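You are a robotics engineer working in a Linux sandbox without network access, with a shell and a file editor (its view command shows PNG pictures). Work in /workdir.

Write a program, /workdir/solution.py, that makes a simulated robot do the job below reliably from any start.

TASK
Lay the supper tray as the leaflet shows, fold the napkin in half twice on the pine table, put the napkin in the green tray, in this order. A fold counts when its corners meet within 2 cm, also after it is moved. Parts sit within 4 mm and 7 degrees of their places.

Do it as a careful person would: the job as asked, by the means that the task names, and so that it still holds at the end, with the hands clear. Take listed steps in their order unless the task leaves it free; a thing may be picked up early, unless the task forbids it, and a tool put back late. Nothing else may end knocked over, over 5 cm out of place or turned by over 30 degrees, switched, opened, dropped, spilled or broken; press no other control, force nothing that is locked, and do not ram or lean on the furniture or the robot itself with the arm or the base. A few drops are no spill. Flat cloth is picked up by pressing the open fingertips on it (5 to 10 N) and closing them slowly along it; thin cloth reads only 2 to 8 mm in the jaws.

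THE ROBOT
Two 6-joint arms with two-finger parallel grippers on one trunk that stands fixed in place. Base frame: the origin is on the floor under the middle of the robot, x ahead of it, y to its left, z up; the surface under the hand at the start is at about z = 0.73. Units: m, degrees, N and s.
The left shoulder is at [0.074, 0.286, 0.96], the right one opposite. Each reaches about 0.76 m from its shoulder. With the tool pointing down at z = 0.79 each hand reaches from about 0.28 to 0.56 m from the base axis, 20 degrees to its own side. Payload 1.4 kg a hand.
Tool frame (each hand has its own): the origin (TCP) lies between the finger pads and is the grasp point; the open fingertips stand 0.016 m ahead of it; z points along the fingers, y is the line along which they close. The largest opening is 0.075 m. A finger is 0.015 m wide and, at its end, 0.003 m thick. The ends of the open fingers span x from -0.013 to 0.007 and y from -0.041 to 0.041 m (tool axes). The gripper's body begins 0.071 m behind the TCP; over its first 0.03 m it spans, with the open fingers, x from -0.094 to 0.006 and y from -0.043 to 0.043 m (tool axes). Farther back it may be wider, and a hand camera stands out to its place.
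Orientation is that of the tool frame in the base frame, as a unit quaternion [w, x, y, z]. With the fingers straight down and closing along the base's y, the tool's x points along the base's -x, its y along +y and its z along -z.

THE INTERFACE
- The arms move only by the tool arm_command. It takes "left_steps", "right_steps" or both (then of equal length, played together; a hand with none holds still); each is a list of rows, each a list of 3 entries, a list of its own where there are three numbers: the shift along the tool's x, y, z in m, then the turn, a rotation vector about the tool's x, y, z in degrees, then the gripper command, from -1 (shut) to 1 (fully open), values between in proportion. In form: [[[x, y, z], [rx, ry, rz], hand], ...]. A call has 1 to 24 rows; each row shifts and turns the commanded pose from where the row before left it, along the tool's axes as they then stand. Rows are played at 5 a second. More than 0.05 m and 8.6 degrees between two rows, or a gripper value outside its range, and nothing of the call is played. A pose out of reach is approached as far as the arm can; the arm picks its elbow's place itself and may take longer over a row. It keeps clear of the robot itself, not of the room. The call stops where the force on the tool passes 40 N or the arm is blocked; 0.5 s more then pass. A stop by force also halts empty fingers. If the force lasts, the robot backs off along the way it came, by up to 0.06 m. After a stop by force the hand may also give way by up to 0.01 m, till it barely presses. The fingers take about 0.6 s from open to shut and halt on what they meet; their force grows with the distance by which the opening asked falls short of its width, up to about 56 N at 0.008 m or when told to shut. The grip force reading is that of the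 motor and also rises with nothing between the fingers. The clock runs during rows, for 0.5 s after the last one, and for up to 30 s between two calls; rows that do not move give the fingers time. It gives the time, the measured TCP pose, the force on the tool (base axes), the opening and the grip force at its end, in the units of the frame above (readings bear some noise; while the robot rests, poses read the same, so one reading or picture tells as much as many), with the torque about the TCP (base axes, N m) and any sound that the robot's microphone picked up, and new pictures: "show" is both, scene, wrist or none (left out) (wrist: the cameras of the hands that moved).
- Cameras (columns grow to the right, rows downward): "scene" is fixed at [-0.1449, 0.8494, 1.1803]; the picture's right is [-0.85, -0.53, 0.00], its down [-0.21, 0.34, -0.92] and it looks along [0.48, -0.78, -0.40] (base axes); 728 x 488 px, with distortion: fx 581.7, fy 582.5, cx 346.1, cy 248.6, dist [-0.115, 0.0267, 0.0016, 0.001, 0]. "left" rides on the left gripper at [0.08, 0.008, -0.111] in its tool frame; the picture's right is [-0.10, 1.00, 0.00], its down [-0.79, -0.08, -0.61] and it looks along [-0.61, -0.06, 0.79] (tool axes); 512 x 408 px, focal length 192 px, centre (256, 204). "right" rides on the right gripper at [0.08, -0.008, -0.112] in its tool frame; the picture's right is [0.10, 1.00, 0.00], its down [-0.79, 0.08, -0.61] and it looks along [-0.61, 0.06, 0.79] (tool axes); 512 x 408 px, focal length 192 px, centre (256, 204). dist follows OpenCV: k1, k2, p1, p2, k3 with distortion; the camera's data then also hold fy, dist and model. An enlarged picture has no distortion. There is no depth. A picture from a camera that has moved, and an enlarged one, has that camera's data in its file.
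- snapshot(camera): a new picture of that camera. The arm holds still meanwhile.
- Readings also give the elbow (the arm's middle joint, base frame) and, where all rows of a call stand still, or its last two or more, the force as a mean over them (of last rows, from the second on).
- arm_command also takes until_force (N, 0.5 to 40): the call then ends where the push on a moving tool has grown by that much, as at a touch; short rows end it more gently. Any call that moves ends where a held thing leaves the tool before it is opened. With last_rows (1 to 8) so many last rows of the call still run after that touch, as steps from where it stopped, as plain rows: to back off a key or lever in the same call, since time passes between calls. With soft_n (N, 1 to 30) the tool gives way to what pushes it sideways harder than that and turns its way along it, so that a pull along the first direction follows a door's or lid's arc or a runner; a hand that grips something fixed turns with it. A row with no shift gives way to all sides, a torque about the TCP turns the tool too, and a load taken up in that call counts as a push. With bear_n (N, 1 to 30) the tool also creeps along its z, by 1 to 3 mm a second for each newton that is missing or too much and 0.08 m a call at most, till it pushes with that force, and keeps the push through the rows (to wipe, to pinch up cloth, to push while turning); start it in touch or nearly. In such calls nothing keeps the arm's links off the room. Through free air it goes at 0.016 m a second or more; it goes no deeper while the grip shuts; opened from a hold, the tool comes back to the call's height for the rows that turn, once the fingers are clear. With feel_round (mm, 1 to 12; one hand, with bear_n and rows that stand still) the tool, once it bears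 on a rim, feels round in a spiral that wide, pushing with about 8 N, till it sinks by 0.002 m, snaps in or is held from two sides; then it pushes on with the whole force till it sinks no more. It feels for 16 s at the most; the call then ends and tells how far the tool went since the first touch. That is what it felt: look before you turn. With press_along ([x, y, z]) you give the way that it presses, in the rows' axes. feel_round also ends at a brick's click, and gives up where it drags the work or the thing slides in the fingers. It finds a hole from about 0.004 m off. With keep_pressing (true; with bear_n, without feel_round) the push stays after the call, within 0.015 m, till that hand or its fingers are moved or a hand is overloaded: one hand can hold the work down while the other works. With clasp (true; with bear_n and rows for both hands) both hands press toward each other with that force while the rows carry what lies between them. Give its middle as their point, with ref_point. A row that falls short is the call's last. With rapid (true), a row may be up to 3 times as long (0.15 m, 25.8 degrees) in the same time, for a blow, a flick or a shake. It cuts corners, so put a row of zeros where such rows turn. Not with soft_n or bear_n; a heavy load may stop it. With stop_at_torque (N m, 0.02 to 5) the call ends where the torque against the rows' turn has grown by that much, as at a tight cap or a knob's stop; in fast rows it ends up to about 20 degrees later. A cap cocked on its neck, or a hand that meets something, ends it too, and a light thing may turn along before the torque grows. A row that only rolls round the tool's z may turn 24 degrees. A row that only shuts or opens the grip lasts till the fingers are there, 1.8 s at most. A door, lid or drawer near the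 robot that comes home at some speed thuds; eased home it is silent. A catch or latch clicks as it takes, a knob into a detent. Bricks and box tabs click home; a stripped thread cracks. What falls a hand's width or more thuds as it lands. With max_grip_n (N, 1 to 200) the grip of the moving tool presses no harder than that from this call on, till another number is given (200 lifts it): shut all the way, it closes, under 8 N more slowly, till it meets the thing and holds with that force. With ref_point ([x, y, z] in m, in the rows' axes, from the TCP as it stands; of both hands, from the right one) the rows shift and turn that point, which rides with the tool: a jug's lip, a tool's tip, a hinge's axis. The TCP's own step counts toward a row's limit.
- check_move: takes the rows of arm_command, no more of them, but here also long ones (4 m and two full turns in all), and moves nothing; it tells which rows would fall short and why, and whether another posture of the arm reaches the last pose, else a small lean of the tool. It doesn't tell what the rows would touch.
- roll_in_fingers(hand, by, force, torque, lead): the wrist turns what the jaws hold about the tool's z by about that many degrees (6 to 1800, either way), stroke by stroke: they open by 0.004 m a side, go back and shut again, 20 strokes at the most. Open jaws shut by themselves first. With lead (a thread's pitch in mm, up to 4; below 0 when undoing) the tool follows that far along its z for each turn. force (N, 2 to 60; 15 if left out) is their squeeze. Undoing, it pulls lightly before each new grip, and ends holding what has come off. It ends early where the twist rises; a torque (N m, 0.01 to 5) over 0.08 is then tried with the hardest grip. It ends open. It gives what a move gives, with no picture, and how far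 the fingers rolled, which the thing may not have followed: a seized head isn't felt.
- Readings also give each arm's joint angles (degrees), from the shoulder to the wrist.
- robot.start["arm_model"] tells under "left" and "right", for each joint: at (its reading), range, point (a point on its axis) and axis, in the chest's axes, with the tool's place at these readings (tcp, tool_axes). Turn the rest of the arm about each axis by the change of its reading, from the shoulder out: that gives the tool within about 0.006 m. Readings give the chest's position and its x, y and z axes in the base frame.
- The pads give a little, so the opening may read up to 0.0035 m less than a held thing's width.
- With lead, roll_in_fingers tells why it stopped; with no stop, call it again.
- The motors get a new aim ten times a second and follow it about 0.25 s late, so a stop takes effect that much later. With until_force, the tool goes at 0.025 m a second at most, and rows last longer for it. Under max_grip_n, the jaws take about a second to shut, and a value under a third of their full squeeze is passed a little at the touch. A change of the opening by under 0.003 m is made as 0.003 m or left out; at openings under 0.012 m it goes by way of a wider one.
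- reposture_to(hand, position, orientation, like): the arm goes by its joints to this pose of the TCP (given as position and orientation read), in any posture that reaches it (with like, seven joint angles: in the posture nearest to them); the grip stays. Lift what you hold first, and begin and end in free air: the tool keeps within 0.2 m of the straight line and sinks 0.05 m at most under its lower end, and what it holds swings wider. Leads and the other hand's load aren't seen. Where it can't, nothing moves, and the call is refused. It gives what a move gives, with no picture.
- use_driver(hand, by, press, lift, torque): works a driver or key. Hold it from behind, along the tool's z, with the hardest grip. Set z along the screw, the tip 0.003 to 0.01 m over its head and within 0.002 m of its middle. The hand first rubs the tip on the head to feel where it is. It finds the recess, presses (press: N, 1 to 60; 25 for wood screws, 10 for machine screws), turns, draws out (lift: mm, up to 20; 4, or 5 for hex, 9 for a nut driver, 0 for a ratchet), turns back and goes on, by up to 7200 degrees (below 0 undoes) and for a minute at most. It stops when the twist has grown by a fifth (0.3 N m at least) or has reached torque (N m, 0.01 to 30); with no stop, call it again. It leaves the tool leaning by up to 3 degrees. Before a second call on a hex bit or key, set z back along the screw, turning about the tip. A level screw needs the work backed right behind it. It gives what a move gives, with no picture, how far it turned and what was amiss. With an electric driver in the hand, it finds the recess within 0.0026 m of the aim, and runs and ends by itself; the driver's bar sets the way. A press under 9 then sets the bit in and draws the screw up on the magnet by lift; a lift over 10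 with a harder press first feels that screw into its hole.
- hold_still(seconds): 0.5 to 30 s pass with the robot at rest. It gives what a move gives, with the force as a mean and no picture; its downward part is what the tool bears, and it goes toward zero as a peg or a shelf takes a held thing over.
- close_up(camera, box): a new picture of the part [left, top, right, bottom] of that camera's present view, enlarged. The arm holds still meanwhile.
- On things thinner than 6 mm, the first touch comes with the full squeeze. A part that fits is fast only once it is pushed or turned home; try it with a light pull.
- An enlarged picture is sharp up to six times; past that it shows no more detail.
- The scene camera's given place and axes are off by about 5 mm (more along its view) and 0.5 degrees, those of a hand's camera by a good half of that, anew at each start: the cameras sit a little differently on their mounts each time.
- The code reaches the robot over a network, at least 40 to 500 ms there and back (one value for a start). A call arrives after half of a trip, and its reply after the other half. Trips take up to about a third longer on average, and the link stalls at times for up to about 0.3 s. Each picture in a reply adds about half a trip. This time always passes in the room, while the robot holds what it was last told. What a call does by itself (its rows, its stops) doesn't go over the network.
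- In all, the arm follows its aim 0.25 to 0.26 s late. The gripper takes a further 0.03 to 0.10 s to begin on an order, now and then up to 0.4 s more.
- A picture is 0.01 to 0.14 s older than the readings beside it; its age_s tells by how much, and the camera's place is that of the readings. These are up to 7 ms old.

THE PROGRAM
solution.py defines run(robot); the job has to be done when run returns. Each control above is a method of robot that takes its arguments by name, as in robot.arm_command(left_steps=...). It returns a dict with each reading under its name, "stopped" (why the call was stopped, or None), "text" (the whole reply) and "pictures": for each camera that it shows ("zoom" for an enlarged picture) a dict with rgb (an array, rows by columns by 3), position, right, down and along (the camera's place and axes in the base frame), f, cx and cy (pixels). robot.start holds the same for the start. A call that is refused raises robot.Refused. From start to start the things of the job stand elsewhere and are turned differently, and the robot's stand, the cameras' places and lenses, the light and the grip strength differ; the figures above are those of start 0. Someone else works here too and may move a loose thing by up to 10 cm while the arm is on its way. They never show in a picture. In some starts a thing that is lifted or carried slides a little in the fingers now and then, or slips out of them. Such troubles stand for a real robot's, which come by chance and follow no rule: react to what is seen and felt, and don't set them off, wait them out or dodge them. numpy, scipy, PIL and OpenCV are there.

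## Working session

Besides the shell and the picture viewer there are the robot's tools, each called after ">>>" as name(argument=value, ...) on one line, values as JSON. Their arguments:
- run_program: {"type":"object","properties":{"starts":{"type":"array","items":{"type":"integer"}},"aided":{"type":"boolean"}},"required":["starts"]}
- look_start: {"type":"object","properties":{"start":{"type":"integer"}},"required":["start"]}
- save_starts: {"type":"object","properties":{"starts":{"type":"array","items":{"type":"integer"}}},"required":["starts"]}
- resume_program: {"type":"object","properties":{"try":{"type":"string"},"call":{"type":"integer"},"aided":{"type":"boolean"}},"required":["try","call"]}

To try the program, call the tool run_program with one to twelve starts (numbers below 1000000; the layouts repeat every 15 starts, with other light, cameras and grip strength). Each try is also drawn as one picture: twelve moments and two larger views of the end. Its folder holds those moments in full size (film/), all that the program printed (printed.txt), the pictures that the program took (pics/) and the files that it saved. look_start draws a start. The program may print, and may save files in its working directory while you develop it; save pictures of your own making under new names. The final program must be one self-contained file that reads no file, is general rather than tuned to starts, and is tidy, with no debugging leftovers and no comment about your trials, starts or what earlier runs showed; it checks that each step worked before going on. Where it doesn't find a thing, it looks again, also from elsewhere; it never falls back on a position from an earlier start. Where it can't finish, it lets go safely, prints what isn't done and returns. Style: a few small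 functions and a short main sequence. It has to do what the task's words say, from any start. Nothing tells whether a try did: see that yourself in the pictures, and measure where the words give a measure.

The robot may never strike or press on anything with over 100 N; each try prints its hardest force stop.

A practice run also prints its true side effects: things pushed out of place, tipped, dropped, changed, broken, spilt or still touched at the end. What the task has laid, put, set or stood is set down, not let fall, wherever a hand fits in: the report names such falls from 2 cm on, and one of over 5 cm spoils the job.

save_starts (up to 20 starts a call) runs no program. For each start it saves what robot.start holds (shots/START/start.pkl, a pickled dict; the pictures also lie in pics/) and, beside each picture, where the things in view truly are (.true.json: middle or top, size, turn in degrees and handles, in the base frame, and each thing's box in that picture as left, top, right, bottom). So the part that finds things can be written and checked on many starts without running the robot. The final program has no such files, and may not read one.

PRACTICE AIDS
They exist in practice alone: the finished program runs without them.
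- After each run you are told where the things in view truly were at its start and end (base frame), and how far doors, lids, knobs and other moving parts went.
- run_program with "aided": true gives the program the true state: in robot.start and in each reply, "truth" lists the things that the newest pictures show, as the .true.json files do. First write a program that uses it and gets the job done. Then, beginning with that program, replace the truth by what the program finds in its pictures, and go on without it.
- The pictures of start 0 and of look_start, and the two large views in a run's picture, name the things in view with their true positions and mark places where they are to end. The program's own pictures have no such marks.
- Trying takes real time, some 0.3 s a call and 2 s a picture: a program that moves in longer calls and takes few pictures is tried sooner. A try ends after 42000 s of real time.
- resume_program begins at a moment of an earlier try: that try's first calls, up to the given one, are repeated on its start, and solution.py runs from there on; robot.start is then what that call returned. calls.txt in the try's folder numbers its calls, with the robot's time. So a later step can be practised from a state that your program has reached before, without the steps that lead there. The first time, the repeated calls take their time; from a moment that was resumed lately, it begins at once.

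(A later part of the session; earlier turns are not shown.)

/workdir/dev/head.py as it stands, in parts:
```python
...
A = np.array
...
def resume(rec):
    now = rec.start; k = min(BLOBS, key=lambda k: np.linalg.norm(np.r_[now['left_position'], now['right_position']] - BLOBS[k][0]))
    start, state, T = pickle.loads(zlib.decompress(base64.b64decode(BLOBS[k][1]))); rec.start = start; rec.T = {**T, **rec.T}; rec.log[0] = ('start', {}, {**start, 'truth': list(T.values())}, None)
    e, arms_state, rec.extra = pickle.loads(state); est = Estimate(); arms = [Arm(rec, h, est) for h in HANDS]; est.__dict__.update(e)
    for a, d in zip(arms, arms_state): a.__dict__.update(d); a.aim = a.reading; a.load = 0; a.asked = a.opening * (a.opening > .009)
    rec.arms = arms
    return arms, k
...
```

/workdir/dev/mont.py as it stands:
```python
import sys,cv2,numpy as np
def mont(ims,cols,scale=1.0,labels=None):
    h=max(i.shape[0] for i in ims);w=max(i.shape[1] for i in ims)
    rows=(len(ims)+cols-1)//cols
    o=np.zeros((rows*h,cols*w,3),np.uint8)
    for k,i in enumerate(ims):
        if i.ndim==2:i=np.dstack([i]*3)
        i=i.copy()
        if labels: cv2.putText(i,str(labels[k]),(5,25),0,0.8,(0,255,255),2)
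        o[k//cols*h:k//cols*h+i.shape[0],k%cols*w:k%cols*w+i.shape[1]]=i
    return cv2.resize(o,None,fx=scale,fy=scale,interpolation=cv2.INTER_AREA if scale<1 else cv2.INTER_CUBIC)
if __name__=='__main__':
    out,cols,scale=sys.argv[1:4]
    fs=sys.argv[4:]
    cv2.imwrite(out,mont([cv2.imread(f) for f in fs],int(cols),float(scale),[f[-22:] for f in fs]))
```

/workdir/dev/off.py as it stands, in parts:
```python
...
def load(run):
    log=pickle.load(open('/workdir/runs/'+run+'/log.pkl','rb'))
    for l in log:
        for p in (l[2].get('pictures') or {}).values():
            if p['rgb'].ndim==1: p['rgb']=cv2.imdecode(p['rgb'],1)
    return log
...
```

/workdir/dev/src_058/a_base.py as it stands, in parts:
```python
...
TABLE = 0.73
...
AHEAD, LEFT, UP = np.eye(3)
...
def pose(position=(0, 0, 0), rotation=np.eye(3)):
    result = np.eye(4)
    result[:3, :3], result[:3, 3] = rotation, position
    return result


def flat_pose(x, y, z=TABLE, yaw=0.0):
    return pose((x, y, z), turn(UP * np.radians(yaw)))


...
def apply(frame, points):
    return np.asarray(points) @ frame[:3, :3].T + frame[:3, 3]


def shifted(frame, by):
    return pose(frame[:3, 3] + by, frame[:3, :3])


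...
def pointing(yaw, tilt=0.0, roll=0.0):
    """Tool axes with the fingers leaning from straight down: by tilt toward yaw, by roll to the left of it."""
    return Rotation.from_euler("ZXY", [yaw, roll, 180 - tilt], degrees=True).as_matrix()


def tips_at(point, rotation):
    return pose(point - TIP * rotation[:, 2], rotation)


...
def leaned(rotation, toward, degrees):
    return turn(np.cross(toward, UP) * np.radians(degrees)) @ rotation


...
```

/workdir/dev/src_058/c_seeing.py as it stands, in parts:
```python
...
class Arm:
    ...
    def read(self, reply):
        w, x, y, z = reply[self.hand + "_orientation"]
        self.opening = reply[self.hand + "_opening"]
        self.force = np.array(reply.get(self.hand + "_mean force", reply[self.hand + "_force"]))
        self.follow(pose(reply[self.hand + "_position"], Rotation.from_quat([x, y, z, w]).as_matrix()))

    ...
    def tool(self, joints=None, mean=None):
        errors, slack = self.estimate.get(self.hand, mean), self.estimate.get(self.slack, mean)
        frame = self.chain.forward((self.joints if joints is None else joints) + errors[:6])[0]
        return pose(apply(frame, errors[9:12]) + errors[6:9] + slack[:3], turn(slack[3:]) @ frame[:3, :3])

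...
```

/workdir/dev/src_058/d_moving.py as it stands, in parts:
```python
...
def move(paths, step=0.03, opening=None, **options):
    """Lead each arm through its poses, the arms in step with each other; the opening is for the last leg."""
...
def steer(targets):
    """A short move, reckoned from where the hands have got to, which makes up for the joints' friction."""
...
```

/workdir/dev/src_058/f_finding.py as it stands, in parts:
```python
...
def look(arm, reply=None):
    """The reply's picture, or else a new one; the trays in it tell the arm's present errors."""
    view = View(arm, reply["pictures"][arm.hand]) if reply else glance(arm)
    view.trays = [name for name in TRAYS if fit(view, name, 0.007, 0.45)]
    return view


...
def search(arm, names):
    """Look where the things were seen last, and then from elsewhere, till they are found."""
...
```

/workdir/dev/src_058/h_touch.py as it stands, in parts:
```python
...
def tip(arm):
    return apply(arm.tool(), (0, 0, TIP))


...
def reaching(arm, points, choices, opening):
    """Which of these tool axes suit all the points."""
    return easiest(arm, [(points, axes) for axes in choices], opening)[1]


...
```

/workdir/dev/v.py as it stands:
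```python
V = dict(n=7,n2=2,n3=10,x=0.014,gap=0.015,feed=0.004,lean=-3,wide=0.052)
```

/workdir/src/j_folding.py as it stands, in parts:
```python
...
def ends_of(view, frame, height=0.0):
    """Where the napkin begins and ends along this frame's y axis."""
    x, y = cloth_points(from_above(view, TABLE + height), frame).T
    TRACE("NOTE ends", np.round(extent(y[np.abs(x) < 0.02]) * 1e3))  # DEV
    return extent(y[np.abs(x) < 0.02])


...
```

View /workdir/dev/m2.jpg

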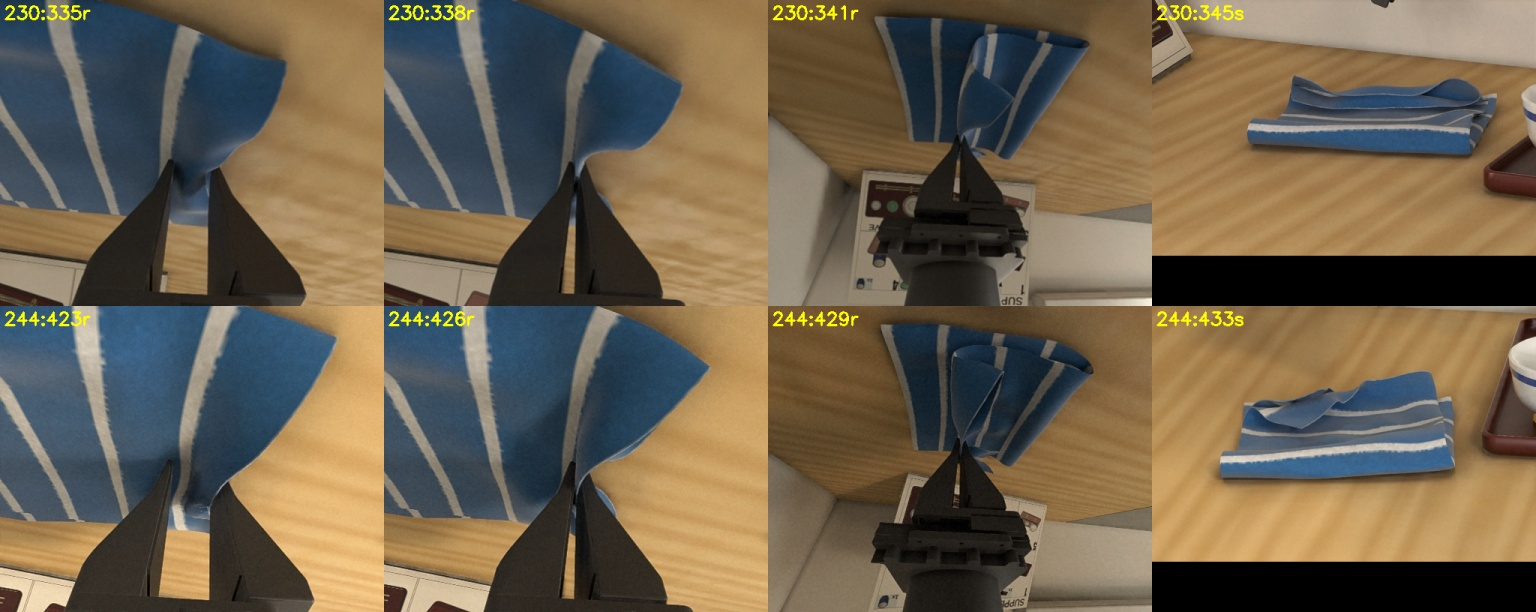

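View /workdir/dev/m1.jpg

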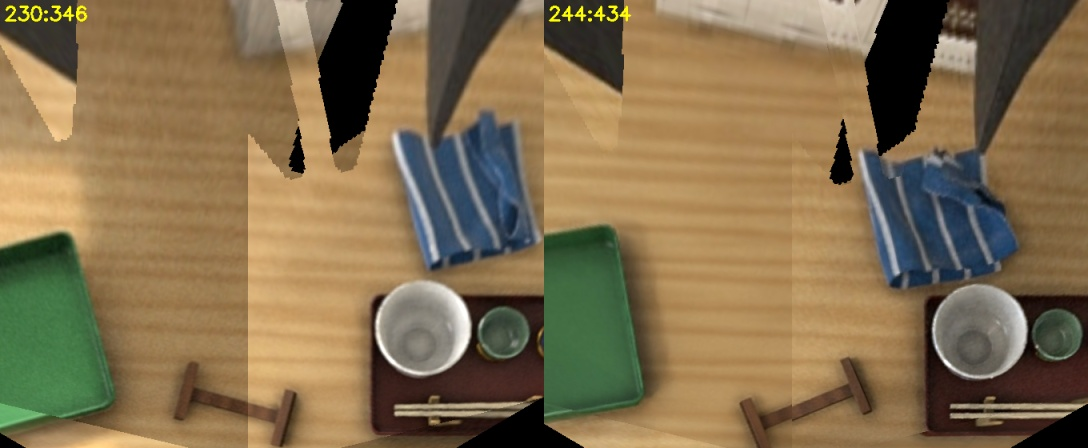

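```bash
cd /workdir/dev && cat > t106.py <<'EOF'
import glob,re,ast,numpy as np,sys
ims=[]
for g in sys.argv[1:]:
  for d in sorted(glob.glob('/workdir/runs/%s_start*'%g)):
    t=open(d+'/out.txt').read(); s=int(d.split('start')[-1])
    m=re.search(r'napkin down (\[\[.*\]\])',t)
    if not m: continue
    def get(tag,txt,last=False):
        a=re.findall(r'napkin %s (\[\[.*\]\])'%tag,txt)
        return np.array(ast.literal_eval(a[-1 if last else 0]))*1e3 if a else None
    f1=get('FOLD1',t); sc=get('scooped',t[:m.start()],True); dn=get('down',t); f2=get('(?:FOLD2|seen)',t[m.end():])
    u=(f1[1]-f1[0])/np.linalg.norm(f1[1]-f1[0]); R=np.array([[u[1],-u[0],0],[u[0],u[1],0],[0,0,1]])
    rel=lambda c:' '.join('%s'%(R@(c[i]-c[0])).round().astype(int).tolist() for i in (1,2)).replace(', ',',')
    held=re.findall(r'HELD \[(\S+)\] \[(\S+)\]',t[:m.start()])[-1]; n=len(re.findall('napkin scooped',t[:m.start()]))
    call=int(re.findall(r"#(\d+) t=\S+ \{'show': 'wrist'\}",t[:m.start()])[-1])
    print(s,'L%d'%(s%15),n,*held,'sc',rel(sc),'dn',rel(dn),'f2',rel(f2),'push',(R@(f2[0]-dn[0]))[1].round(),call)
EOF
python3 t106.py 036 038 042 058
```

```text
180 L0 1 2.5 8.7 sc [-22,320,0] [-23,323,-1] dn [-21,85,31] [-24,86,17] f2 [4,-6,1] [1,6,5] push 0.0 236
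181 L1 1 2.4 7.8 sc [-20,321,-1] [-26,323,-1] dn [-16,84,28] [-28,86,14] f2 [5,-6,1] [4,4,3] push -1.0 236
182 L2 2 2.0 11.1 sc [-33,313,1] [-37,318,0] dn [-42,86,20] [-35,80,7] f2 [0,-10,0] [-13,4,3] push 0.0 251
184 L4 2 2.3 5.9 sc [-33,315,1] [-32,316,0] dn [-44,86,25] [-40,86,17] f2 [-3,-12,0] [-7,2,3] push 0.0 294
185 L5 1 2.6 5.5 sc [-15,322,-1] [-18,323,-1] dn [-20,84,29] [-28,83,8] f2 [0,-6,0] [-3,2,2] push 0.0 225
186 L6 1 2.6 10.3 sc [-15,320,0] [-15,322,-1] dn [-19,85,18] [-18,86,12] f2 [1,-1,1] [0,9,2] push 0.0 247
187 L7 1 2.7 6.8 sc [-13,323,-1] [-17,323,-1] dn [-15,86,24] [-19,84,15] f2 [6,-4,1] [3,8,10] push 0.0 266
189 L9 2 2.4 10.2 sc [-13,322,-1] [-19,324,-1] dn [-12,82,25] [-19,82,11] f2 [6,-4,2] [3,6,3] push 0.0 248
190 L10 1 2.1 8.0 sc [-3,318,15] [-51,328,2] dn [0,18,27] [-40,65,23] f2 [4,10,1] [-37,15,26] push 1.0 272
191 L11 1 2.4 6.9 sc [-18,322,-1] [-25,324,-1] dn [-17,88,26] [-25,86,15] f2 [8,-2,1] [2,9,6] push 0.0 248
196 L1 1 2.8 7.2 sc [-15,321,-1] [-19,323,-1] dn [-17,82,26] [-23,84,14] f2 [5,-8,1] [6,1,3] push 0.0 265
197 L2 1 2.6 8.0 sc [-15,319,0] [-14,319,0] dn [-22,90,16] [-20,92,14] f2 [10,-2,0] [9,9,1] push 0.0 239
198 L3 1 2.6 5.3 sc [-18,322,0] [-21,323,0] dn [-19,90,27] [-26,88,17] f2 [4,-2,0] [-1,7,4] push 0.0 301
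200 L5 1 3.0 7.9 sc [-22,322,1] [-31,321,-1] dn [-14,74,22] [-21,70,10] f2 [-3,-7,-1] [-10,5,12] push 0.0 257
201 L6 1 2.5 7.7 sc [-16,318,1] [-13,318,0] dn [-18,81,28] [-17,80,16] f2 [0,-8,0] [1,4,2] push 0.0 383
203 L8 1 2.3 10.2 sc [-17,322,-1] [-18,325,-1] dn [-19,85,28] [-19,83,12] f2 [3,-6,0] [1,7,3] push 0.0 233
205 L10 1 2.2 6.5 sc [-20,318,17] [-29,321,0] dn [-12,78,44] [-23,85,14] f2 [6,4,3] [0,9,5] push 0.0 369
207 L12 1 2.9 9.6 sc [-14,323,-1] [-17,325,-1] dn [-15,84,26] [-19,85,17] f2 [5,-4,1] [2,7,8] push 0.0 270
208 L13 1 2.7 5.9 sc [-18,322,-1] [-22,324,-1] dn [-20,91,31] [-24,89,15] f2 [8,0,1] [4,10,3] push 0.0 318
209 L14 1 2.4 8.7 sc [-26,320,0] [-25,321,-1] dn [-26,85,16] [-25,85,12] f2 [6,-3,2] [3,8,6] push 1.0 235
210 L0 2 2.7 17.7 sc [-25,314,12] [-27,314,6] dn [-22,81,18] [-22,79,14] f2 [0,-7,1] [-2,8,15] push 0.0 245
211 L1 1 2.3 6.5 sc [-17,322,-1] [-19,324,-1] dn [-24,90,26] [-25,87,10] f2 [6,-5,2] [5,6,3] push 0.0 347
212 L2 1 2.7 8.4 sc [-16,321,0] [-21,322,0] dn [-13,75,36] [-19,77,17] f2 [-1,-10,0] [-3,13,12] push 1.0 339
213 L3 1 2.7 6.2 sc [-28,321,0] [-28,323,-1] dn [-31,89,23] [-29,88,16] f2 [6,-3,1] [0,9,4] push 1.0 249
216 L6 2 2.3 7.9 sc [-20,312,24] [-27,320,0] dn [-24,78,38] [-36,81,7] f2 [-6,-33,0] [-16,-32,16] push -2.0 306
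218 L8 1 2.7 10.1 sc [-20,322,-1] [-28,324,-1] dn [-22,89,32] [-34,88,9] f2 [8,-1,1] [1,7,3] push 0.0 233
219 L9 1 2.7 6.1 sc [-15,321,0] [-17,325,-1] dn [-19,85,29] [-21,83,10] f2 [6,-7,1] [5,-2,3] push -0.0 242
220 L10 1 2.4 8.7 sc [-19,316,0] [-32,325,1] dn [-28,84,14] [-25,81,8] f2 [5,-8,0] [-7,9,4] push 0.0 294
223 L13 1 2.5 6.9 sc [-17,322,-1] [-19,324,-1] dn [-20,87,28] [-23,85,6] f2 [4,-5,1] [2,5,3] push 0.0 290
227 L2 1 2.3 8.5 sc [-27,319,1] [-26,323,-1] dn [-32,82,20] [-31,84,13] f2 [-2,-34,-1] [-10,-35,3] push 0.0 266
229 L4 1 2.6 7.8 sc [-14,322,-1] [-17,324,-1] dn [-17,84,18] [-14,78,9] f2 [2,-5,1] [-2,13,13] push 0.0 351
230 L5 1 2.6 5.0 sc [-19,323,-1] [-22,325,-1] dn [-19,85,25] [-19,86,14] f2 [-13,63,31] [-15,75,14] push -38.0 341
231 L6 1 2.1 6.1 sc [-14,318,13] [-42,328,0] dn [-8,25,32] [-32,69,19] f2 [-5,11,2] [-26,5,8] push -0.0 257
234 L9 2 2.4 14.2 sc [-29,317,14] [-40,315,9] dn [-20,80,26] [-37,84,19] f2 [-7,-7,0] [-10,12,9] push 0.0 296
235 L10 1 2.7 6.5 sc [-20,321,-1] [-23,325,-1] dn [-24,95,17] [-25,92,4] f2 [5,0,1] [3,9,3] push 0.0 274
237 L12 2 3.0 8.4 sc [-22,316,1] [-26,319,-1] dn [-17,82,28] [-22,81,11] f2 [1,-6,1] [-2,2,3] push 0.0 281
242 L2 1 2.2 9.5 sc [-20,320,2] [-19,323,0] dn [-21,83,26] [-25,85,15] f2 [-1,-10,0] [-1,3,7] push 0.0 350
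244 L4 2 2.0 7.9 sc [-16,306,32] [-21,319,2] dn [-43,86,38] [-49,91,5] f2 [-59,63,33] [-48,88,13] push 0.0 429
245 L5 1 3.2 5.7 sc [-27,321,0] [-21,323,-1] dn [-27,85,15] [-17,85,7] f2 [1,-3,1] [4,12,4] push 0.0 356
250 L10 2 2.3 7.4 sc [-26,310,25] [-71,314,5] dn [-10,22,43] [-56,66,22] f2 [-9,1,1] [-45,0,10] push 0.0 280
257 L2 1 2.4 8.1 sc [-17,322,-1] [-20,323,-1] dn [-23,82,24] [-25,79,11] f2 [-4,-9,0] [-7,2,2] push 0.0 256
```

```bash
cd /workdir/dev && cat x.sh e28.py seq.py; grep -n "NOTE strip\|corners" ../runs/058_start230/out.txt | cut -c1-120
```

```text
#!/bin/bash
# x.sh exp.py 'V-dict' states...
echo "V = $2" > /workdir/dev/v.py; e=$1; shift; shift; python3 /workdir/dev/build.py $e+v.py "$@"

def crease1(arm, edge, xs, opening, inset, force):
    def target(x):
        point = apply(edge, (x, -inset, 2 * CLOTH))
        choices = [edge[:3, :3] @ pointing(-90, tilt) for tilt in (10, 15, 20, 25, 30, 35, 5)]
        return {arm: tips_at(point, reaching(arm, [point, point + HOVER * UP], choices, opening))}
    edge = edge @ pose(ends_of(hover(target(0), opening)[arm], edge, 0.008)[1] * LEFT)
    for x in xs:
        move({arm: [shifted(target(x)[arm], 0.04 * UP)]})
        press(target(x), force)
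        TRACE("tips", arm)
        ease_off(target(x), 0.01, 0.025, 0.04)

def main(r):
    arms, k = resume(r); left, right = arms
    strip = find_folded(arms, (0.48, 1), 0.02)
    move({left: [lookout(0.33, 0.24, 0.9, -35, 20)]})
    dx = V.get('dx', 0)
    end = strip @ pose((0.007 + dx, -NAPKIN / 2, 0))
    def report(tag, pics=True):
        if pics: glance(left, apply(strip, [(x, y, z) for x in (-.1, .09) for y in (-.1, .18) for z in (0, .06)])); r.snapshot(camera='right')
        c = apply(np.linalg.inv(end), r.T['napkin']['own_corners']) * 1e3
        print('RESULT', tag, 'c0', np.round(c[0]), *['c%d %s' % (i, np.round(c[i] - c[0])) for i in (1, 2, 3)], r.T['napkin']['top_z'])
    report('strip', False)
    if V.get('crease'):
        crease1(right, strip @ flat_pose(-0.24 * NAPKIN, 0.08, 0, 90), *V['crease'])
        report('creased')
    axes = scoop_end(right, strip @ pose((dx, NAPKIN / 2, 0)))
    last = reaching(right, [apply(end, (0, y, 0.01)) for y in (-0.02, 0.04)],
                    [end[:3, :3] @ pointing(0, tilt) for tilt in (20, 25, 30, 15)], 0.016)
    def station(y, height, x=0):
        point, share = apply(end, (x, y, height)), np.interp(y, (0.12, 0.25), (1, 0))
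        return tips_at(point, reaching(right, [point], [turn(share * turn_of(last @ axes.T)) @ axes], 0))
    report('scooped')
    way = V.get('way', [(0.277, 0.032), (0.242, 0.045), (0.12, 0.045), (0.08, 0.045)])
    for stops in (way, way[-1:], way[-1:]):
        reply = move({right: [station(*stop) for stop in stops]}, step=0.012, show="wrist")
        check_held([right])
        slid = ends_of(look(right, reply), end)[0]
        end = end @ pose(slid * LEFT)
        if slid > -0.012:
            break
    report('over')
    move({right: [station(0.0455, 0.045), station(0.0335, 0.018)]}, step=0.012)
    move({right: [station(0.0315, 0.013)]}, step=0.006, opening=0.016)
    move({right: [station(-0.0225, 0.011), station(-0.0225, 0.05), station(0.02, 0.10)]}, step=0.012)
    report('END')
# seq.py run scale -> montage of scene zooms and right snapshots after each RESULT
import sys,pickle,cv2,numpy as np
from mont import mont
rows=[];lab=[];n=0
cams=sys.argv[3] if len(sys.argv)>3 else 'sr'
for run in sys.argv[1].split(','):
    log=pickle.load(open('/workdir/runs/'+run.replace('_','_start')+'/log.pkl','rb'))
    idx=[i for i,e in enumerate(log) if e[0]=='close_up' and e[1]['camera']!='right']
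    for c in cams:
        for i in idx:
            p=log[i][2]['pictures']['zoom'] if c=='s' else log[i+1][2]['pictures']['right']
            im=cv2.imdecode(p['rgb'],1)[...,::-1]
            if c=='r': im=im[0:300,56:456]
            rows.append(cv2.resize(im,(400,280),interpolation=cv2.INTER_AREA)); lab.append(f'{run}:{i}')
    n=len(idx)
cv2.imwrite('/workdir/dev/m1.jpg',mont(rows,int(sys.argv[4]) if len(sys.argv)>4 else 4,float(sys.argv[2]),lab))
239:   corners [[729, 188], [408, 187], [415, -144], [734, -139]] [1, 1, 1, 1]
632:   corners [[729, 188], [408, 187], [415, -144], [734, -141]] [1, 1, 1, 1]
635:   NOTE strip [ 0.208 -0.14 ] 11
662:   NOTE strip run 0
686:   corners [[632, 27], [477, 0], [535, -325], [689, -305]] [1, 1, 1, 1]
777:   corners [[680, -171], [507, -211], [541, -363], [705, -328]] [1, 1, 1, 1]
823:   corners [[659, -157], [500, -211], [541, -360], [703, -319]] [1, 1, 1, 1]
869:   corners [[647, -148], [492, -215], [542, -362], [709, -292]] [1, 1, 1, 1]
915:   corners [[641, -146], [488, -212], [539, -360], [696, -307]] [1, 1, 1, 1]
962:   corners [[637, -143], [489, -209], [539, -359], [696, -302]] [1, 1, 1, 1]
1008:   corners [[633, -142], [489, -209], [538, -357], [696, -300]] [1, 1, 1, 1]
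```

```bash
cd /workdir/dev && cat > e36.py <<'EOF'
def main(r):
    arms, k = resume(r); left, right = arms
    c = A(r.T['napkin']['own_corners']); yaw = {230: 10.5, 244: 11.2}.get(k, 11)
    here = right.tool(); base = flat_pose(*tip(right)[:2], TABLE, yaw) @ pose((0, -0.0335, 0))
    print('tip height', tip(right)[2] - TABLE)
    def station(y, height, lean=0, x=0): return tips_at(apply(base, (x, y, height)), leaned(here[:3, :3], base[:3, 1], lean))
    def report(tag):
        r.snapshot(camera='right'); r.close_up(camera='right', box=[116, 20, 396, 240])
        d = apply(np.linalg.inv(base), r.T['napkin']['own_corners']) * 1e3
        print('RESULT', tag, 'tip', np.round(apply(np.linalg.inv(base), tip(right)) * 1e3), 'c0', np.round(d[0]), *['c%d %s' % (i, np.round(d[i] - d[0])) for i in (1, 2)], r.T['napkin']['top_z'])
    report('down')
    for stop, opening, step in V['way']:
        move({right: [station(*s) for s in stop]}, step=step, opening=opening)
        report(str(stop))
EOF
cat > seq2.py <<'EOF'
# seq2.py runs cols scale -> montage of all right close-ups
import sys,pickle,cv2
from mont import mont
ims=[];lab=[]
for run in sys.argv[1].split(','):
    log=pickle.load(open('/workdir/runs/'+run.replace('_','_start')+'/log.pkl','rb'))
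    for i,e in enumerate(log):
        if e[0]=='close_up': ims.append(cv2.resize(cv2.imdecode(e[2]['pictures']['zoom']['rgb'],1)[...,::-1],(400,314),interpolation=cv2.INTER_AREA)); lab.append(f'{run}:{i}')
cv2.imwrite('/workdir/dev/m1.jpg',mont(ims,int(sys.argv[2]),float(sys.argv[3]),lab))
EOF
./x.sh e36.py "dict(way=[([(0.0315,0.013)],0.016,0.006),([(0.02,0.0126)],None,0.012),([(0.01,0.012)],None,0.012),([(0.0,0.012)],None,0.012),([(-0.01,0.011)],None,0.012),([(-0.0225,0.011)],None,0.012),([(-0.0225,0.05),(0.02,0.1)],None,0.012)])" 058_230:342 058_244:430
```

```text
1920 lines
```

>>> resume_program(try="058_start230", call=342, aided=true)

```text
start 230: the program ran to its end; ended at 542 s after 23 calls; force stops 0; side effects: none; picture: runs/070_start230/film.png
truly, at the start (base frame, m): rice bowl middle [0.551, -0.182, 0.757], turned -3.0 degrees; relish dish middle [0.693, -0.255, 0.743], turned -23.0 degrees; tea cup middle [0.689, -0.398, 0.759], turned 164.0 degrees; long chopstick middle [0.317, 0.026, 0.747], turned 75.0 degrees; long chopstick middle [0.354, 0.016, 0.747], turned 75.0 degrees; napkin middle [0.565, 0.021, 0.73], its own corners [[0.734, -0.143, 0.731], [0.727, 0.179, 0.731], [0.404, 0.177, 0.731], [0.412, -0.144, 0.731]], 100% lying open; pine table top [0.648, -0.01, 0.73], turned 90.0 degrees; basket top [0.406, 0.296, 0.735], turned -75.0 degrees; chopstick stand middle [0.335, 0.021, 0.736], turned -105.0 degrees; supper tray middle [0.383, -0.285, 0.742], turned -90.0 degrees; green tray middle [0.406, 0.296, 0.745], turned -75.0 degrees
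truly, at the end (base frame, m): rice bowl middle [0.407, -0.207, 0.762], turned 0.0 degrees; tea cup middle [0.412, -0.378, 0.764], turned 149.0 degrees; long chopstick middle [0.332, -0.282, 0.753], turned 91.0 degrees; long chopstick middle [0.323, -0.283, 0.753], turned 90.0 degrees; napkin middle [0.602, -0.273, 0.735], its own corners [[0.694, -0.338, 0.731], [0.677, -0.28, 0.76], [0.673, -0.268, 0.744], [0.686, -0.33, 0.731]], 26% lying open; pine table top [0.648, -0.01, 0.73], turned 90.0 degrees; basket top [0.406, 0.296, 0.735], turned -75.0 degrees; supper tray middle [0.383, -0.285, 0.742], turned -90.0 degrees; supper tray leaflet middle [0.897, -0.178, 0.863], turned -81.0 degrees; green tray middle [0.406, 0.296, 0.745], turned -75.0 degrees; chopstick stand middle [0.335, 0.021, 0.736], turned -105.0 degrees
```

```bash
cd /workdir/dev && d=$(ls -d ../runs/*_start230 | tail -1); echo $d; grep "RESULT\|tip h\|Error" $d/out.txt; python3 seq2.py $(basename $d | sed s/start//) 4 0.9
```

```text
../runs/070_start230
tip height 0.023668706185366317
RESULT down tip [ 0. 34. 24.] c0 [70. -9.  1.] c1 [-19.  85.  25.] c2 [-19.  85.  14.] 0.777
RESULT [(0.0315, 0.013)] tip [ 1. 32. 14.] c0 [70. -9.  1.] c1 [-8. 72. 25.] c2 [-9. 78. 12.] 0.756
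RESULT [(0.02, 0.0126)] tip [-1. 22. 11.] c0 [ 68. -16.   1.] c1 [-6. 69. 24.] c2 [-7. 77. 11.] 0.755
RESULT [(0.01, 0.012)] tip [ 0. 11. 11.] c0 [ 69. -24.   1.] c1 [-8. 63. 27.] c2 [-8. 73. 12.] 0.758
RESULT [(0.0, 0.012)] tip [ 1.  2. 12.] c0 [ 70. -32.   1.] c1 [-8. 65. 27.] c2 [-9. 74. 13.] 0.758
RESULT [(-0.01, 0.011)] tip [ 0. -9. 11.] c0 [ 69. -41.   1.] c1 [-9. 64. 27.] c2 [-8. 73. 12.] 0.758
RESULT [(-0.0225, 0.011)] tip [  0. -21.  10.] c0 [ 70. -52.   1.] c1 [-9. 64. 25.] c2 [-9. 72. 12.] 0.758
RESULT [(-0.0225, 0.05), (0.02, 0.1)] tip [-2. 18. 93.] c0 [ 70. -52.   1.] c1 [-6. 60. 29.] c2 [-8. 73. 13.] 0.76
```

View /workdir/dev/m1.jpg

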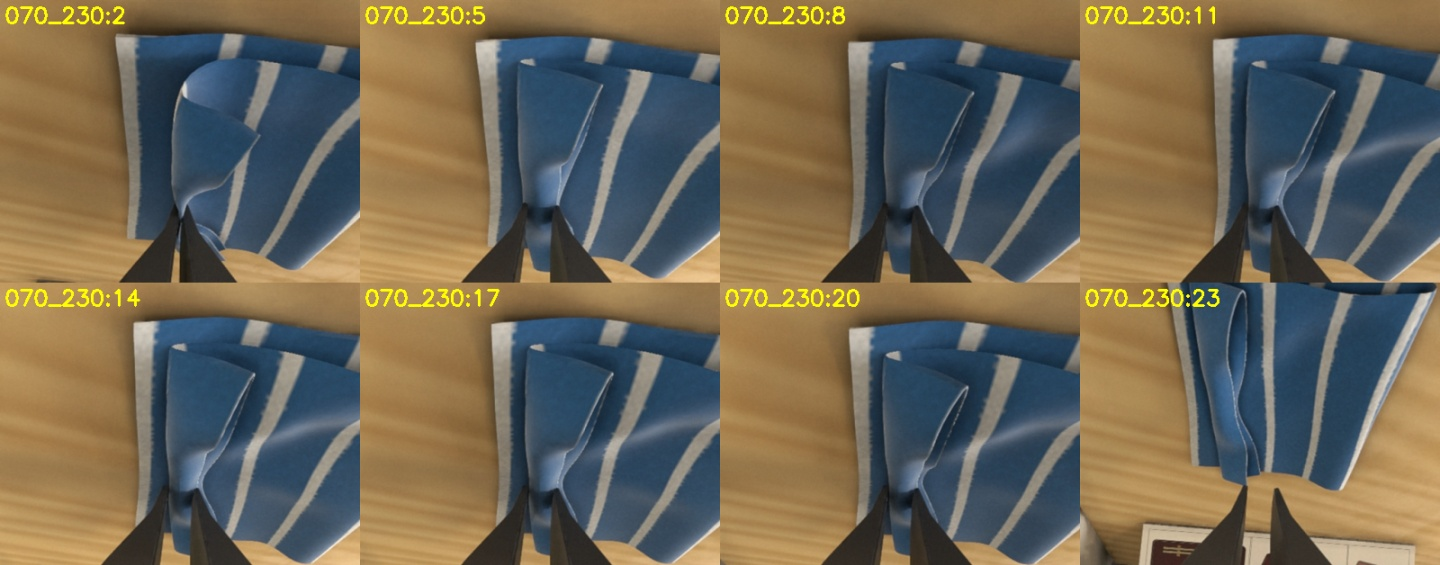

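```bash
cd /workdir/dev
./x.sh e36.py "dict(way=[([(0.0315,0.013)],0.016,0.006),([(0.02,0.0126)],None,0.012),([(0.01,0.012)],None,0.012),([(0.0,0.012)],None,0.012),([(-0.01,0.011)],None,0.012),([(-0.0225,0.011)],None,0.012),([(-0.0225,0.05),(0.02,0.1)],None,0.012)])" 058_230:342 058_244:430 058_257:257
```

```text
1920 lines
```

>>> resume_program(try="058_start257", call=257, aided=true)

```text
start 257: the program ran to its end; ended at 312 s after 23 calls; force stops 0; side effects: none; picture: runs/071_start257/film.png
truly, at the start (base frame, m): rice bowl middle [0.527, -0.211, 0.757], turned 98.0 degrees; relish dish middle [0.48, -0.416, 0.743], turned 88.0 degrees; tea cup middle [0.563, -0.382, 0.759], turned 96.0 degrees; long chopstick middle [0.27, -0.046, 0.747], turned 100.0 degrees; long chopstick middle [0.308, -0.04, 0.747], turned 100.0 degrees; napkin middle [0.457, 0.002, 0.736], its own corners [[0.628, -0.159, 0.731], [0.611, 0.164, 0.732], [0.297, 0.149, 0.75], [0.314, -0.163, 0.755]], 98% lying open; pine table top [0.598, -0.06, 0.73], turned 90.0 degrees; basket top [0.368, 0.228, 0.735], turned -87.0 degrees; supper tray middle [0.333, -0.335, 0.742], turned -90.0 degrees; chopstick stand middle [0.289, -0.043, 0.736], turned -80.0 degrees; green tray middle [0.368, 0.228, 0.745], turned -87.0 degrees; supper tray leaflet middle [0.777, -0.142, 0.863], turned -74.0 degrees
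truly, at the end (base frame, m): rice bowl middle [0.354, -0.256, 0.762], turned 98.0 degrees; relish dish middle [0.364, -0.352, 0.748], turned 89.0 degrees; tea cup middle [0.362, -0.429, 0.764], turned 96.0 degrees; long chopstick middle [0.27, -0.335, 0.753], turned 90.0 degrees; long chopstick middle [0.281, -0.335, 0.753], turned 90.0 degrees; napkin middle [0.524, -0.222, 0.734], its own corners [[0.605, -0.296, 0.732], [0.601, -0.305, 0.732], [0.598, -0.293, 0.734], [0.6, -0.291, 0.731]], 27% lying open; pine table top [0.598, -0.06, 0.73], turned 90.0 degrees; basket top [0.368, 0.228, 0.735], turned -87.0 degrees; supper tray middle [0.333, -0.335, 0.742], turned -90.0 degrees; supper tray leaflet middle [0.777, -0.142, 0.863], turned -74.0 degrees; green tray middle [0.368, 0.228, 0.745], turned -87.0 degrees; chopstick stand middle [0.289, -0.043, 0.736], turned -80.0 degrees
```

```bash
cd /workdir/dev && d=$(ls -d ../runs/*_start257 | tail -1); echo $d; grep "RESULT\|tip h\|Error" $d/out.txt; python3 seq2.py $(basename $d | sed s/start//) 4 0.9
```

```text
../runs/071_start257
tip height 0.02014228207870028
RESULT down tip [ 0. 33. 20.] c0 [ 73. -21.   2.] c1 [-11.  85.  24.] c2 [-14.  82.  11.] 0.77
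RESULT [(0.0315, 0.013)] tip [ 0. 32. 15.] c0 [ 73. -21.   2.] c1 [-5. 20. 34.] c2 [-5. 65. 20.] 0.766
RESULT [(0.02, 0.0126)] tip [-0. 21. 15.] c0 [ 73. -21.   2.] c1 [-8. 16. 35.] c2 [-8. 54. 31.] 0.771
RESULT [(0.01, 0.012)] tip [-2. 11. 12.] c0 [ 73. -21.   2.] c1 [-10.  -2.  22.] c2 [-10.  15.  28.] 0.784
RESULT [(0.0, 0.012)] tip [-1.  0. 11.] c0 [ 73. -21.   2.] c1 [-8. -8. -1.] c2 [-8.  4.  2.] 0.772
RESULT [(-0.01, 0.011)] tip [-2. -9.  9.] c0 [ 73. -21.   2.] c1 [-6. -8.  0.] c2 [-6.  4.  3.] 0.764
RESULT [(-0.0225, 0.011)] tip [  1. -22.  11.] c0 [ 73. -21.   2.] c1 [-6. -8.  0.] c2 [-6.  4.  2.] 0.758
RESULT [(-0.0225, 0.05), (0.02, 0.1)] tip [-2. 20. 93.] c0 [ 73. -21.   2.] c1 [-6. -8.  0.] c2 [-6.  4.  2.] 0.758
```

View /workdir/dev/m1.jpg

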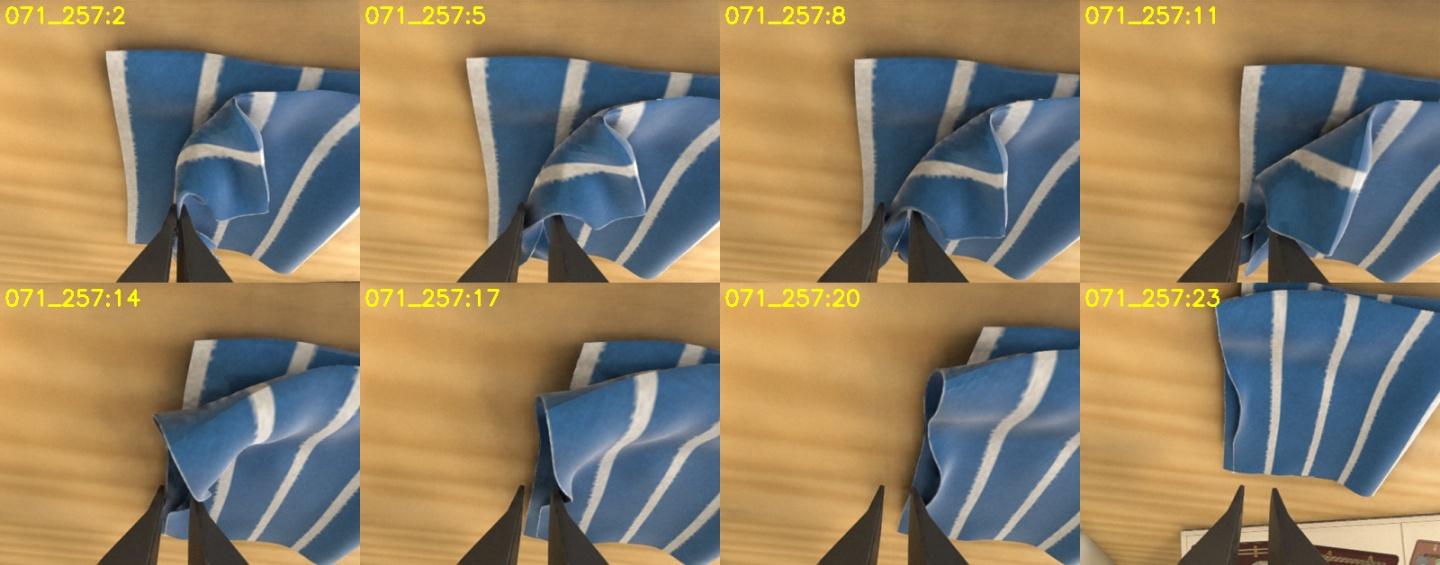

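```bash
cd /workdir/dev && cat > e37.py <<'EOF'
def main(r):
    arms, k = resume(r); left, right = arms
    yaw = {230: 10.5, 244: 11.2}.get(k, 11)
    here = right.tool(); base = flat_pose(*tip(right)[:2], TABLE, yaw) @ pose((0, -0.0335, 0))
    def station(y, height, lean=0, x=0): return tips_at(apply(base, (x, y, height)), leaned(here[:3, :3], -base[:3, 1], lean))
    def report(tag, pic=True):
        r.snapshot(camera='right')
        if pic: r.close_up(camera='right', box=[76, 0, 436, 283])
        d = apply(np.linalg.inv(base), r.T['napkin']['own_corners']) * 1e3
        print('RESULT', tag, 'tip', np.round(apply(np.linalg.inv(base), tip(right)) * 1e3), 'c0', np.round(d[0]), *['c%d %s' % (i, np.round(d[i] - d[0])) for i in (1, 2)], r.T['napkin']['top_z'])
    move({right: [station(0.0315, 0.013)]}, step=0.006, opening=0.016)
    if V.get('sweep', 1):
        move({right: [station(-0.0225, 0.011), station(-0.0225, 0.05)]}, step=0.012)
    move({right: [shifted(right.tool(), 0.045 * UP), station(0.02, 0.10)]}, step=0.012)
    view = look(right, move({right: [station(0.02, 0.10)]}, show='wrist'))
    base = base @ pose(ends_of(view, base)[0] * LEFT)
    report('swept')
    for x in V['xs']:
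        if V.get('yaw'):
            pts = [apply(base, (x, y, h)) for y, h in V['arc']]
            axes = reaching(right, pts, [base[:3, :3] @ pointing(V['yaw'], t) for t in (30, 25, 20, 15, 10)], V['opening'])
            way = [tips_at(p, axes) for p in pts]
        else: way = [station(y, h, V['lean'], x) for y, h in V['arc']]
        move({right: [shifted(way[0], 0.06 * UP)]}, opening=V['opening'])
        move({right: [way[0]]}, step=0.012); steer({right: way[0]})
        report('start')
        n = V.get('cut', 2)
        move({right: way[1:n]}, step=0.008); report('in')
        move({right: way[n:] + [shifted(way[-1], 0.05 * UP)]}, step=0.008); report('done')
EOF
./x.sh e37.py "dict(xs=[0.045,-0.045],lean=20,opening=0,arc=[(0.105,0.009),(0.062,0.009),(0.055,0.022),(0.04,0.029),(0.02,0.022),(0.005,0.012),(-0.02,0.011)])" 058_230:342 058_244:430 058_257:257
```

```text
1935 lines
```

>>> resume_program(try="058_start230", call=342, aided=true)

```text
start 230: the program ran to its end; ended at 533 s after 6 calls; force stops 0; side effects: none; picture: runs/072_start230/film.png
truly, at the start (base frame, m): rice bowl middle [0.551, -0.182, 0.757], turned -3.0 degrees; relish dish middle [0.693, -0.255, 0.743], turned -23.0 degrees; tea cup middle [0.689, -0.398, 0.759], turned 164.0 degrees; long chopstick middle [0.317, 0.026, 0.747], turned 75.0 degrees; long chopstick middle [0.354, 0.016, 0.747], turned 75.0 degrees; napkin middle [0.565, 0.021, 0.73], its own corners [[0.734, -0.143, 0.731], [0.727, 0.179, 0.731], [0.404, 0.177, 0.731], [0.412, -0.144, 0.731]], 100% lying open; pine table top [0.648, -0.01, 0.73], turned 90.0 degrees; basket top [0.406, 0.296, 0.735], turned -75.0 degrees; chopstick stand middle [0.335, 0.021, 0.736], turned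 -105.0 degrees; supper tray middle [0.383, -0.285, 0.742], turned -90.0 degrees; green tray middle [0.406, 0.296, 0.745], turned -75.0 degrees
truly, at the end (base frame, m): rice bowl middle [0.407, -0.207, 0.762], turned 0.0 degrees; relish dish middle [0.414, -0.303, 0.748], turned 37.0 degrees; tea cup middle [0.412, -0.378, 0.764], turned 149.0 degrees; long chopstick middle [0.332, -0.282, 0.753], turned 91.0 degrees; long chopstick middle [0.323, -0.283, 0.753], turned 90.0 degrees; napkin middle [0.602, -0.274, 0.735], its own corners [[0.694, -0.341, 0.731], [0.674, -0.278, 0.761], [0.671, -0.268, 0.745], [0.687, -0.333, 0.731]], 26% lying open; pine table top [0.648, -0.01, 0.73], turned 90.0 degrees; basket top [0.406, 0.296, 0.735], turned -75.0 degrees; supper tray middle [0.383, -0.285, 0.742], turned -90.0 degrees; supper tray leaflet middle [0.897, -0.178, 0.863], turned -81.0 degrees; green tray middle [0.406, 0.296, 0.745], turned -75.0 degrees; chopstick stand middle [0.335, 0.021, 0.736], turned -105.0 degrees
```

>>> resume_program(try="058_start244", call=430, aided=true)

```text
start 244: the program ran to its end; ended at 710 s after 28 calls; force stops 0; side effects: none; picture: runs/073_start244/film.png
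truly, at the start (base frame, m): rice bowl middle [0.593, -0.245, 0.757], turned -170.0 degrees; relish dish middle [0.555, -0.375, 0.743], turned 107.0 degrees; tea cup middle [0.656, -0.368, 0.759], turned 129.0 degrees; long chopstick middle [0.318, -0.061, 0.747], turned 112.0 degrees; long chopstick middle [0.354, -0.047, 0.747], turned 112.0 degrees; napkin middle [0.572, -0.002, 0.731], its own corners [[0.726, -0.18, 0.731], [0.748, 0.142, 0.731], [0.426, 0.169, 0.735], [0.405, -0.153, 0.731]], 100% lying open; pine table top [0.648, -0.06, 0.73], turned 90.0 degrees; basket top [0.424, 0.273, 0.735], turned -80.0 degrees; supper tray middle [0.383, -0.335, 0.742], turned -90.0 degrees; chopstick stand middle [0.336, -0.054, 0.736], turned -68.0 degrees; green tray middle [0.424, 0.273, 0.745], turned -80.0 degrees
truly, at the end (base frame, m): rice bowl middle [0.404, -0.257, 0.762], turned -169.0 degrees; relish dish middle [0.413, -0.351, 0.748], turned 108.0 degrees; tea cup middle [0.411, -0.429, 0.764], turned 115.0 degrees; long chopstick middle [0.322, -0.333, 0.753], turned 90.0 degrees; long chopstick middle [0.332, -0.333, 0.753], turned 89.0 degrees; napkin middle [0.574, -0.232, 0.734], its own corners [[0.657, -0.296, 0.732], [0.662, -0.304, 0.731], [0.658, -0.298, 0.733], [0.651, -0.29, 0.731]], 28% lying open; pine table top [0.648, -0.06, 0.73], turned 90.0 degrees; basket top [0.424, 0.261, 0.735], turned -80.0 degrees; supper tray middle [0.383, -0.335, 0.742], turned -90.0 degrees; green tray middle [0.424, 0.261, 0.745], turned -80.0 degrees; chopstick stand middle [0.336, -0.054, 0.736], turned -68.0 degrees; supper tray leaflet middle [0.882, -0.099, 0.863], turned -101.0 degrees
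```

```bash
cd /workdir/dev && cat > last.sh <<'EOF'
#!/bin/bash
# last.sh cols scale starts... : RESULT lines and close-ups of the newest runs
c=$1; z=$2; shift; shift; L=""
for s in "$@"; do d=$(ls -d /workdir/runs/*_start$s | tail -1); echo $d; grep "RESULT\|Error\|Failed" $d/out.txt; L="$L,$(basename $d | sed s/start//)"; done
python3 /workdir/dev/seq2.py ${L#,} $c $z
EOF
chmod +x last.sh; ./last.sh 7 0.55 230 244
```

```text
/workdir/runs/072_start230
RESULT swept tip [-1. 63. 97.] c0 [70. -9.  1.] c1 [-8. 66. 30.] c2 [-9. 76. 14.] 0.761
    raise Failed("a pose is out of reach")
<run_path>.Failed: a pose is out of reach
/workdir/runs/073_start244
RESULT swept tip [-1. 36. 98.] c0 [79. 11.  2.] c1 [-62.  64.  23.] c2 [-44.  90.   5.] 0.756
RESULT start tip [ 44. 104.   8.] c0 [79. 11.  2.] c1 [-62.  64.  23.] c2 [-44.  89.   3.] 0.756
RESULT in tip [43. 60.  5.] c0 [68. -9.  1.] c1 [ 0. -9.  0.] c2 [-34.  70.   2.] 0.758
RESULT done tip [ 43. -21.  57.] c0 [68. -9.  2.] c1 [ 1. -9. -1.] c2 [-2. -1.  2.] 0.756
RESULT start tip [-45. 103.   8.] c0 [68. -9.  2.] c1 [ 1. -9. -1.] c2 [-2. -1.  2.] 0.754
RESULT in tip [-45.  60.   6.] c0 [ 72. -10.   2.] c1 [ 3. -9. -1.] c2 [ 1. -2.  1.] 0.753
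RESULT done tip [-47. -21.  59.] c0 [ 72. -10.   2.] c1 [ 3. -9. -1.] c2 [ 1. -2.  1.] 0.754
```

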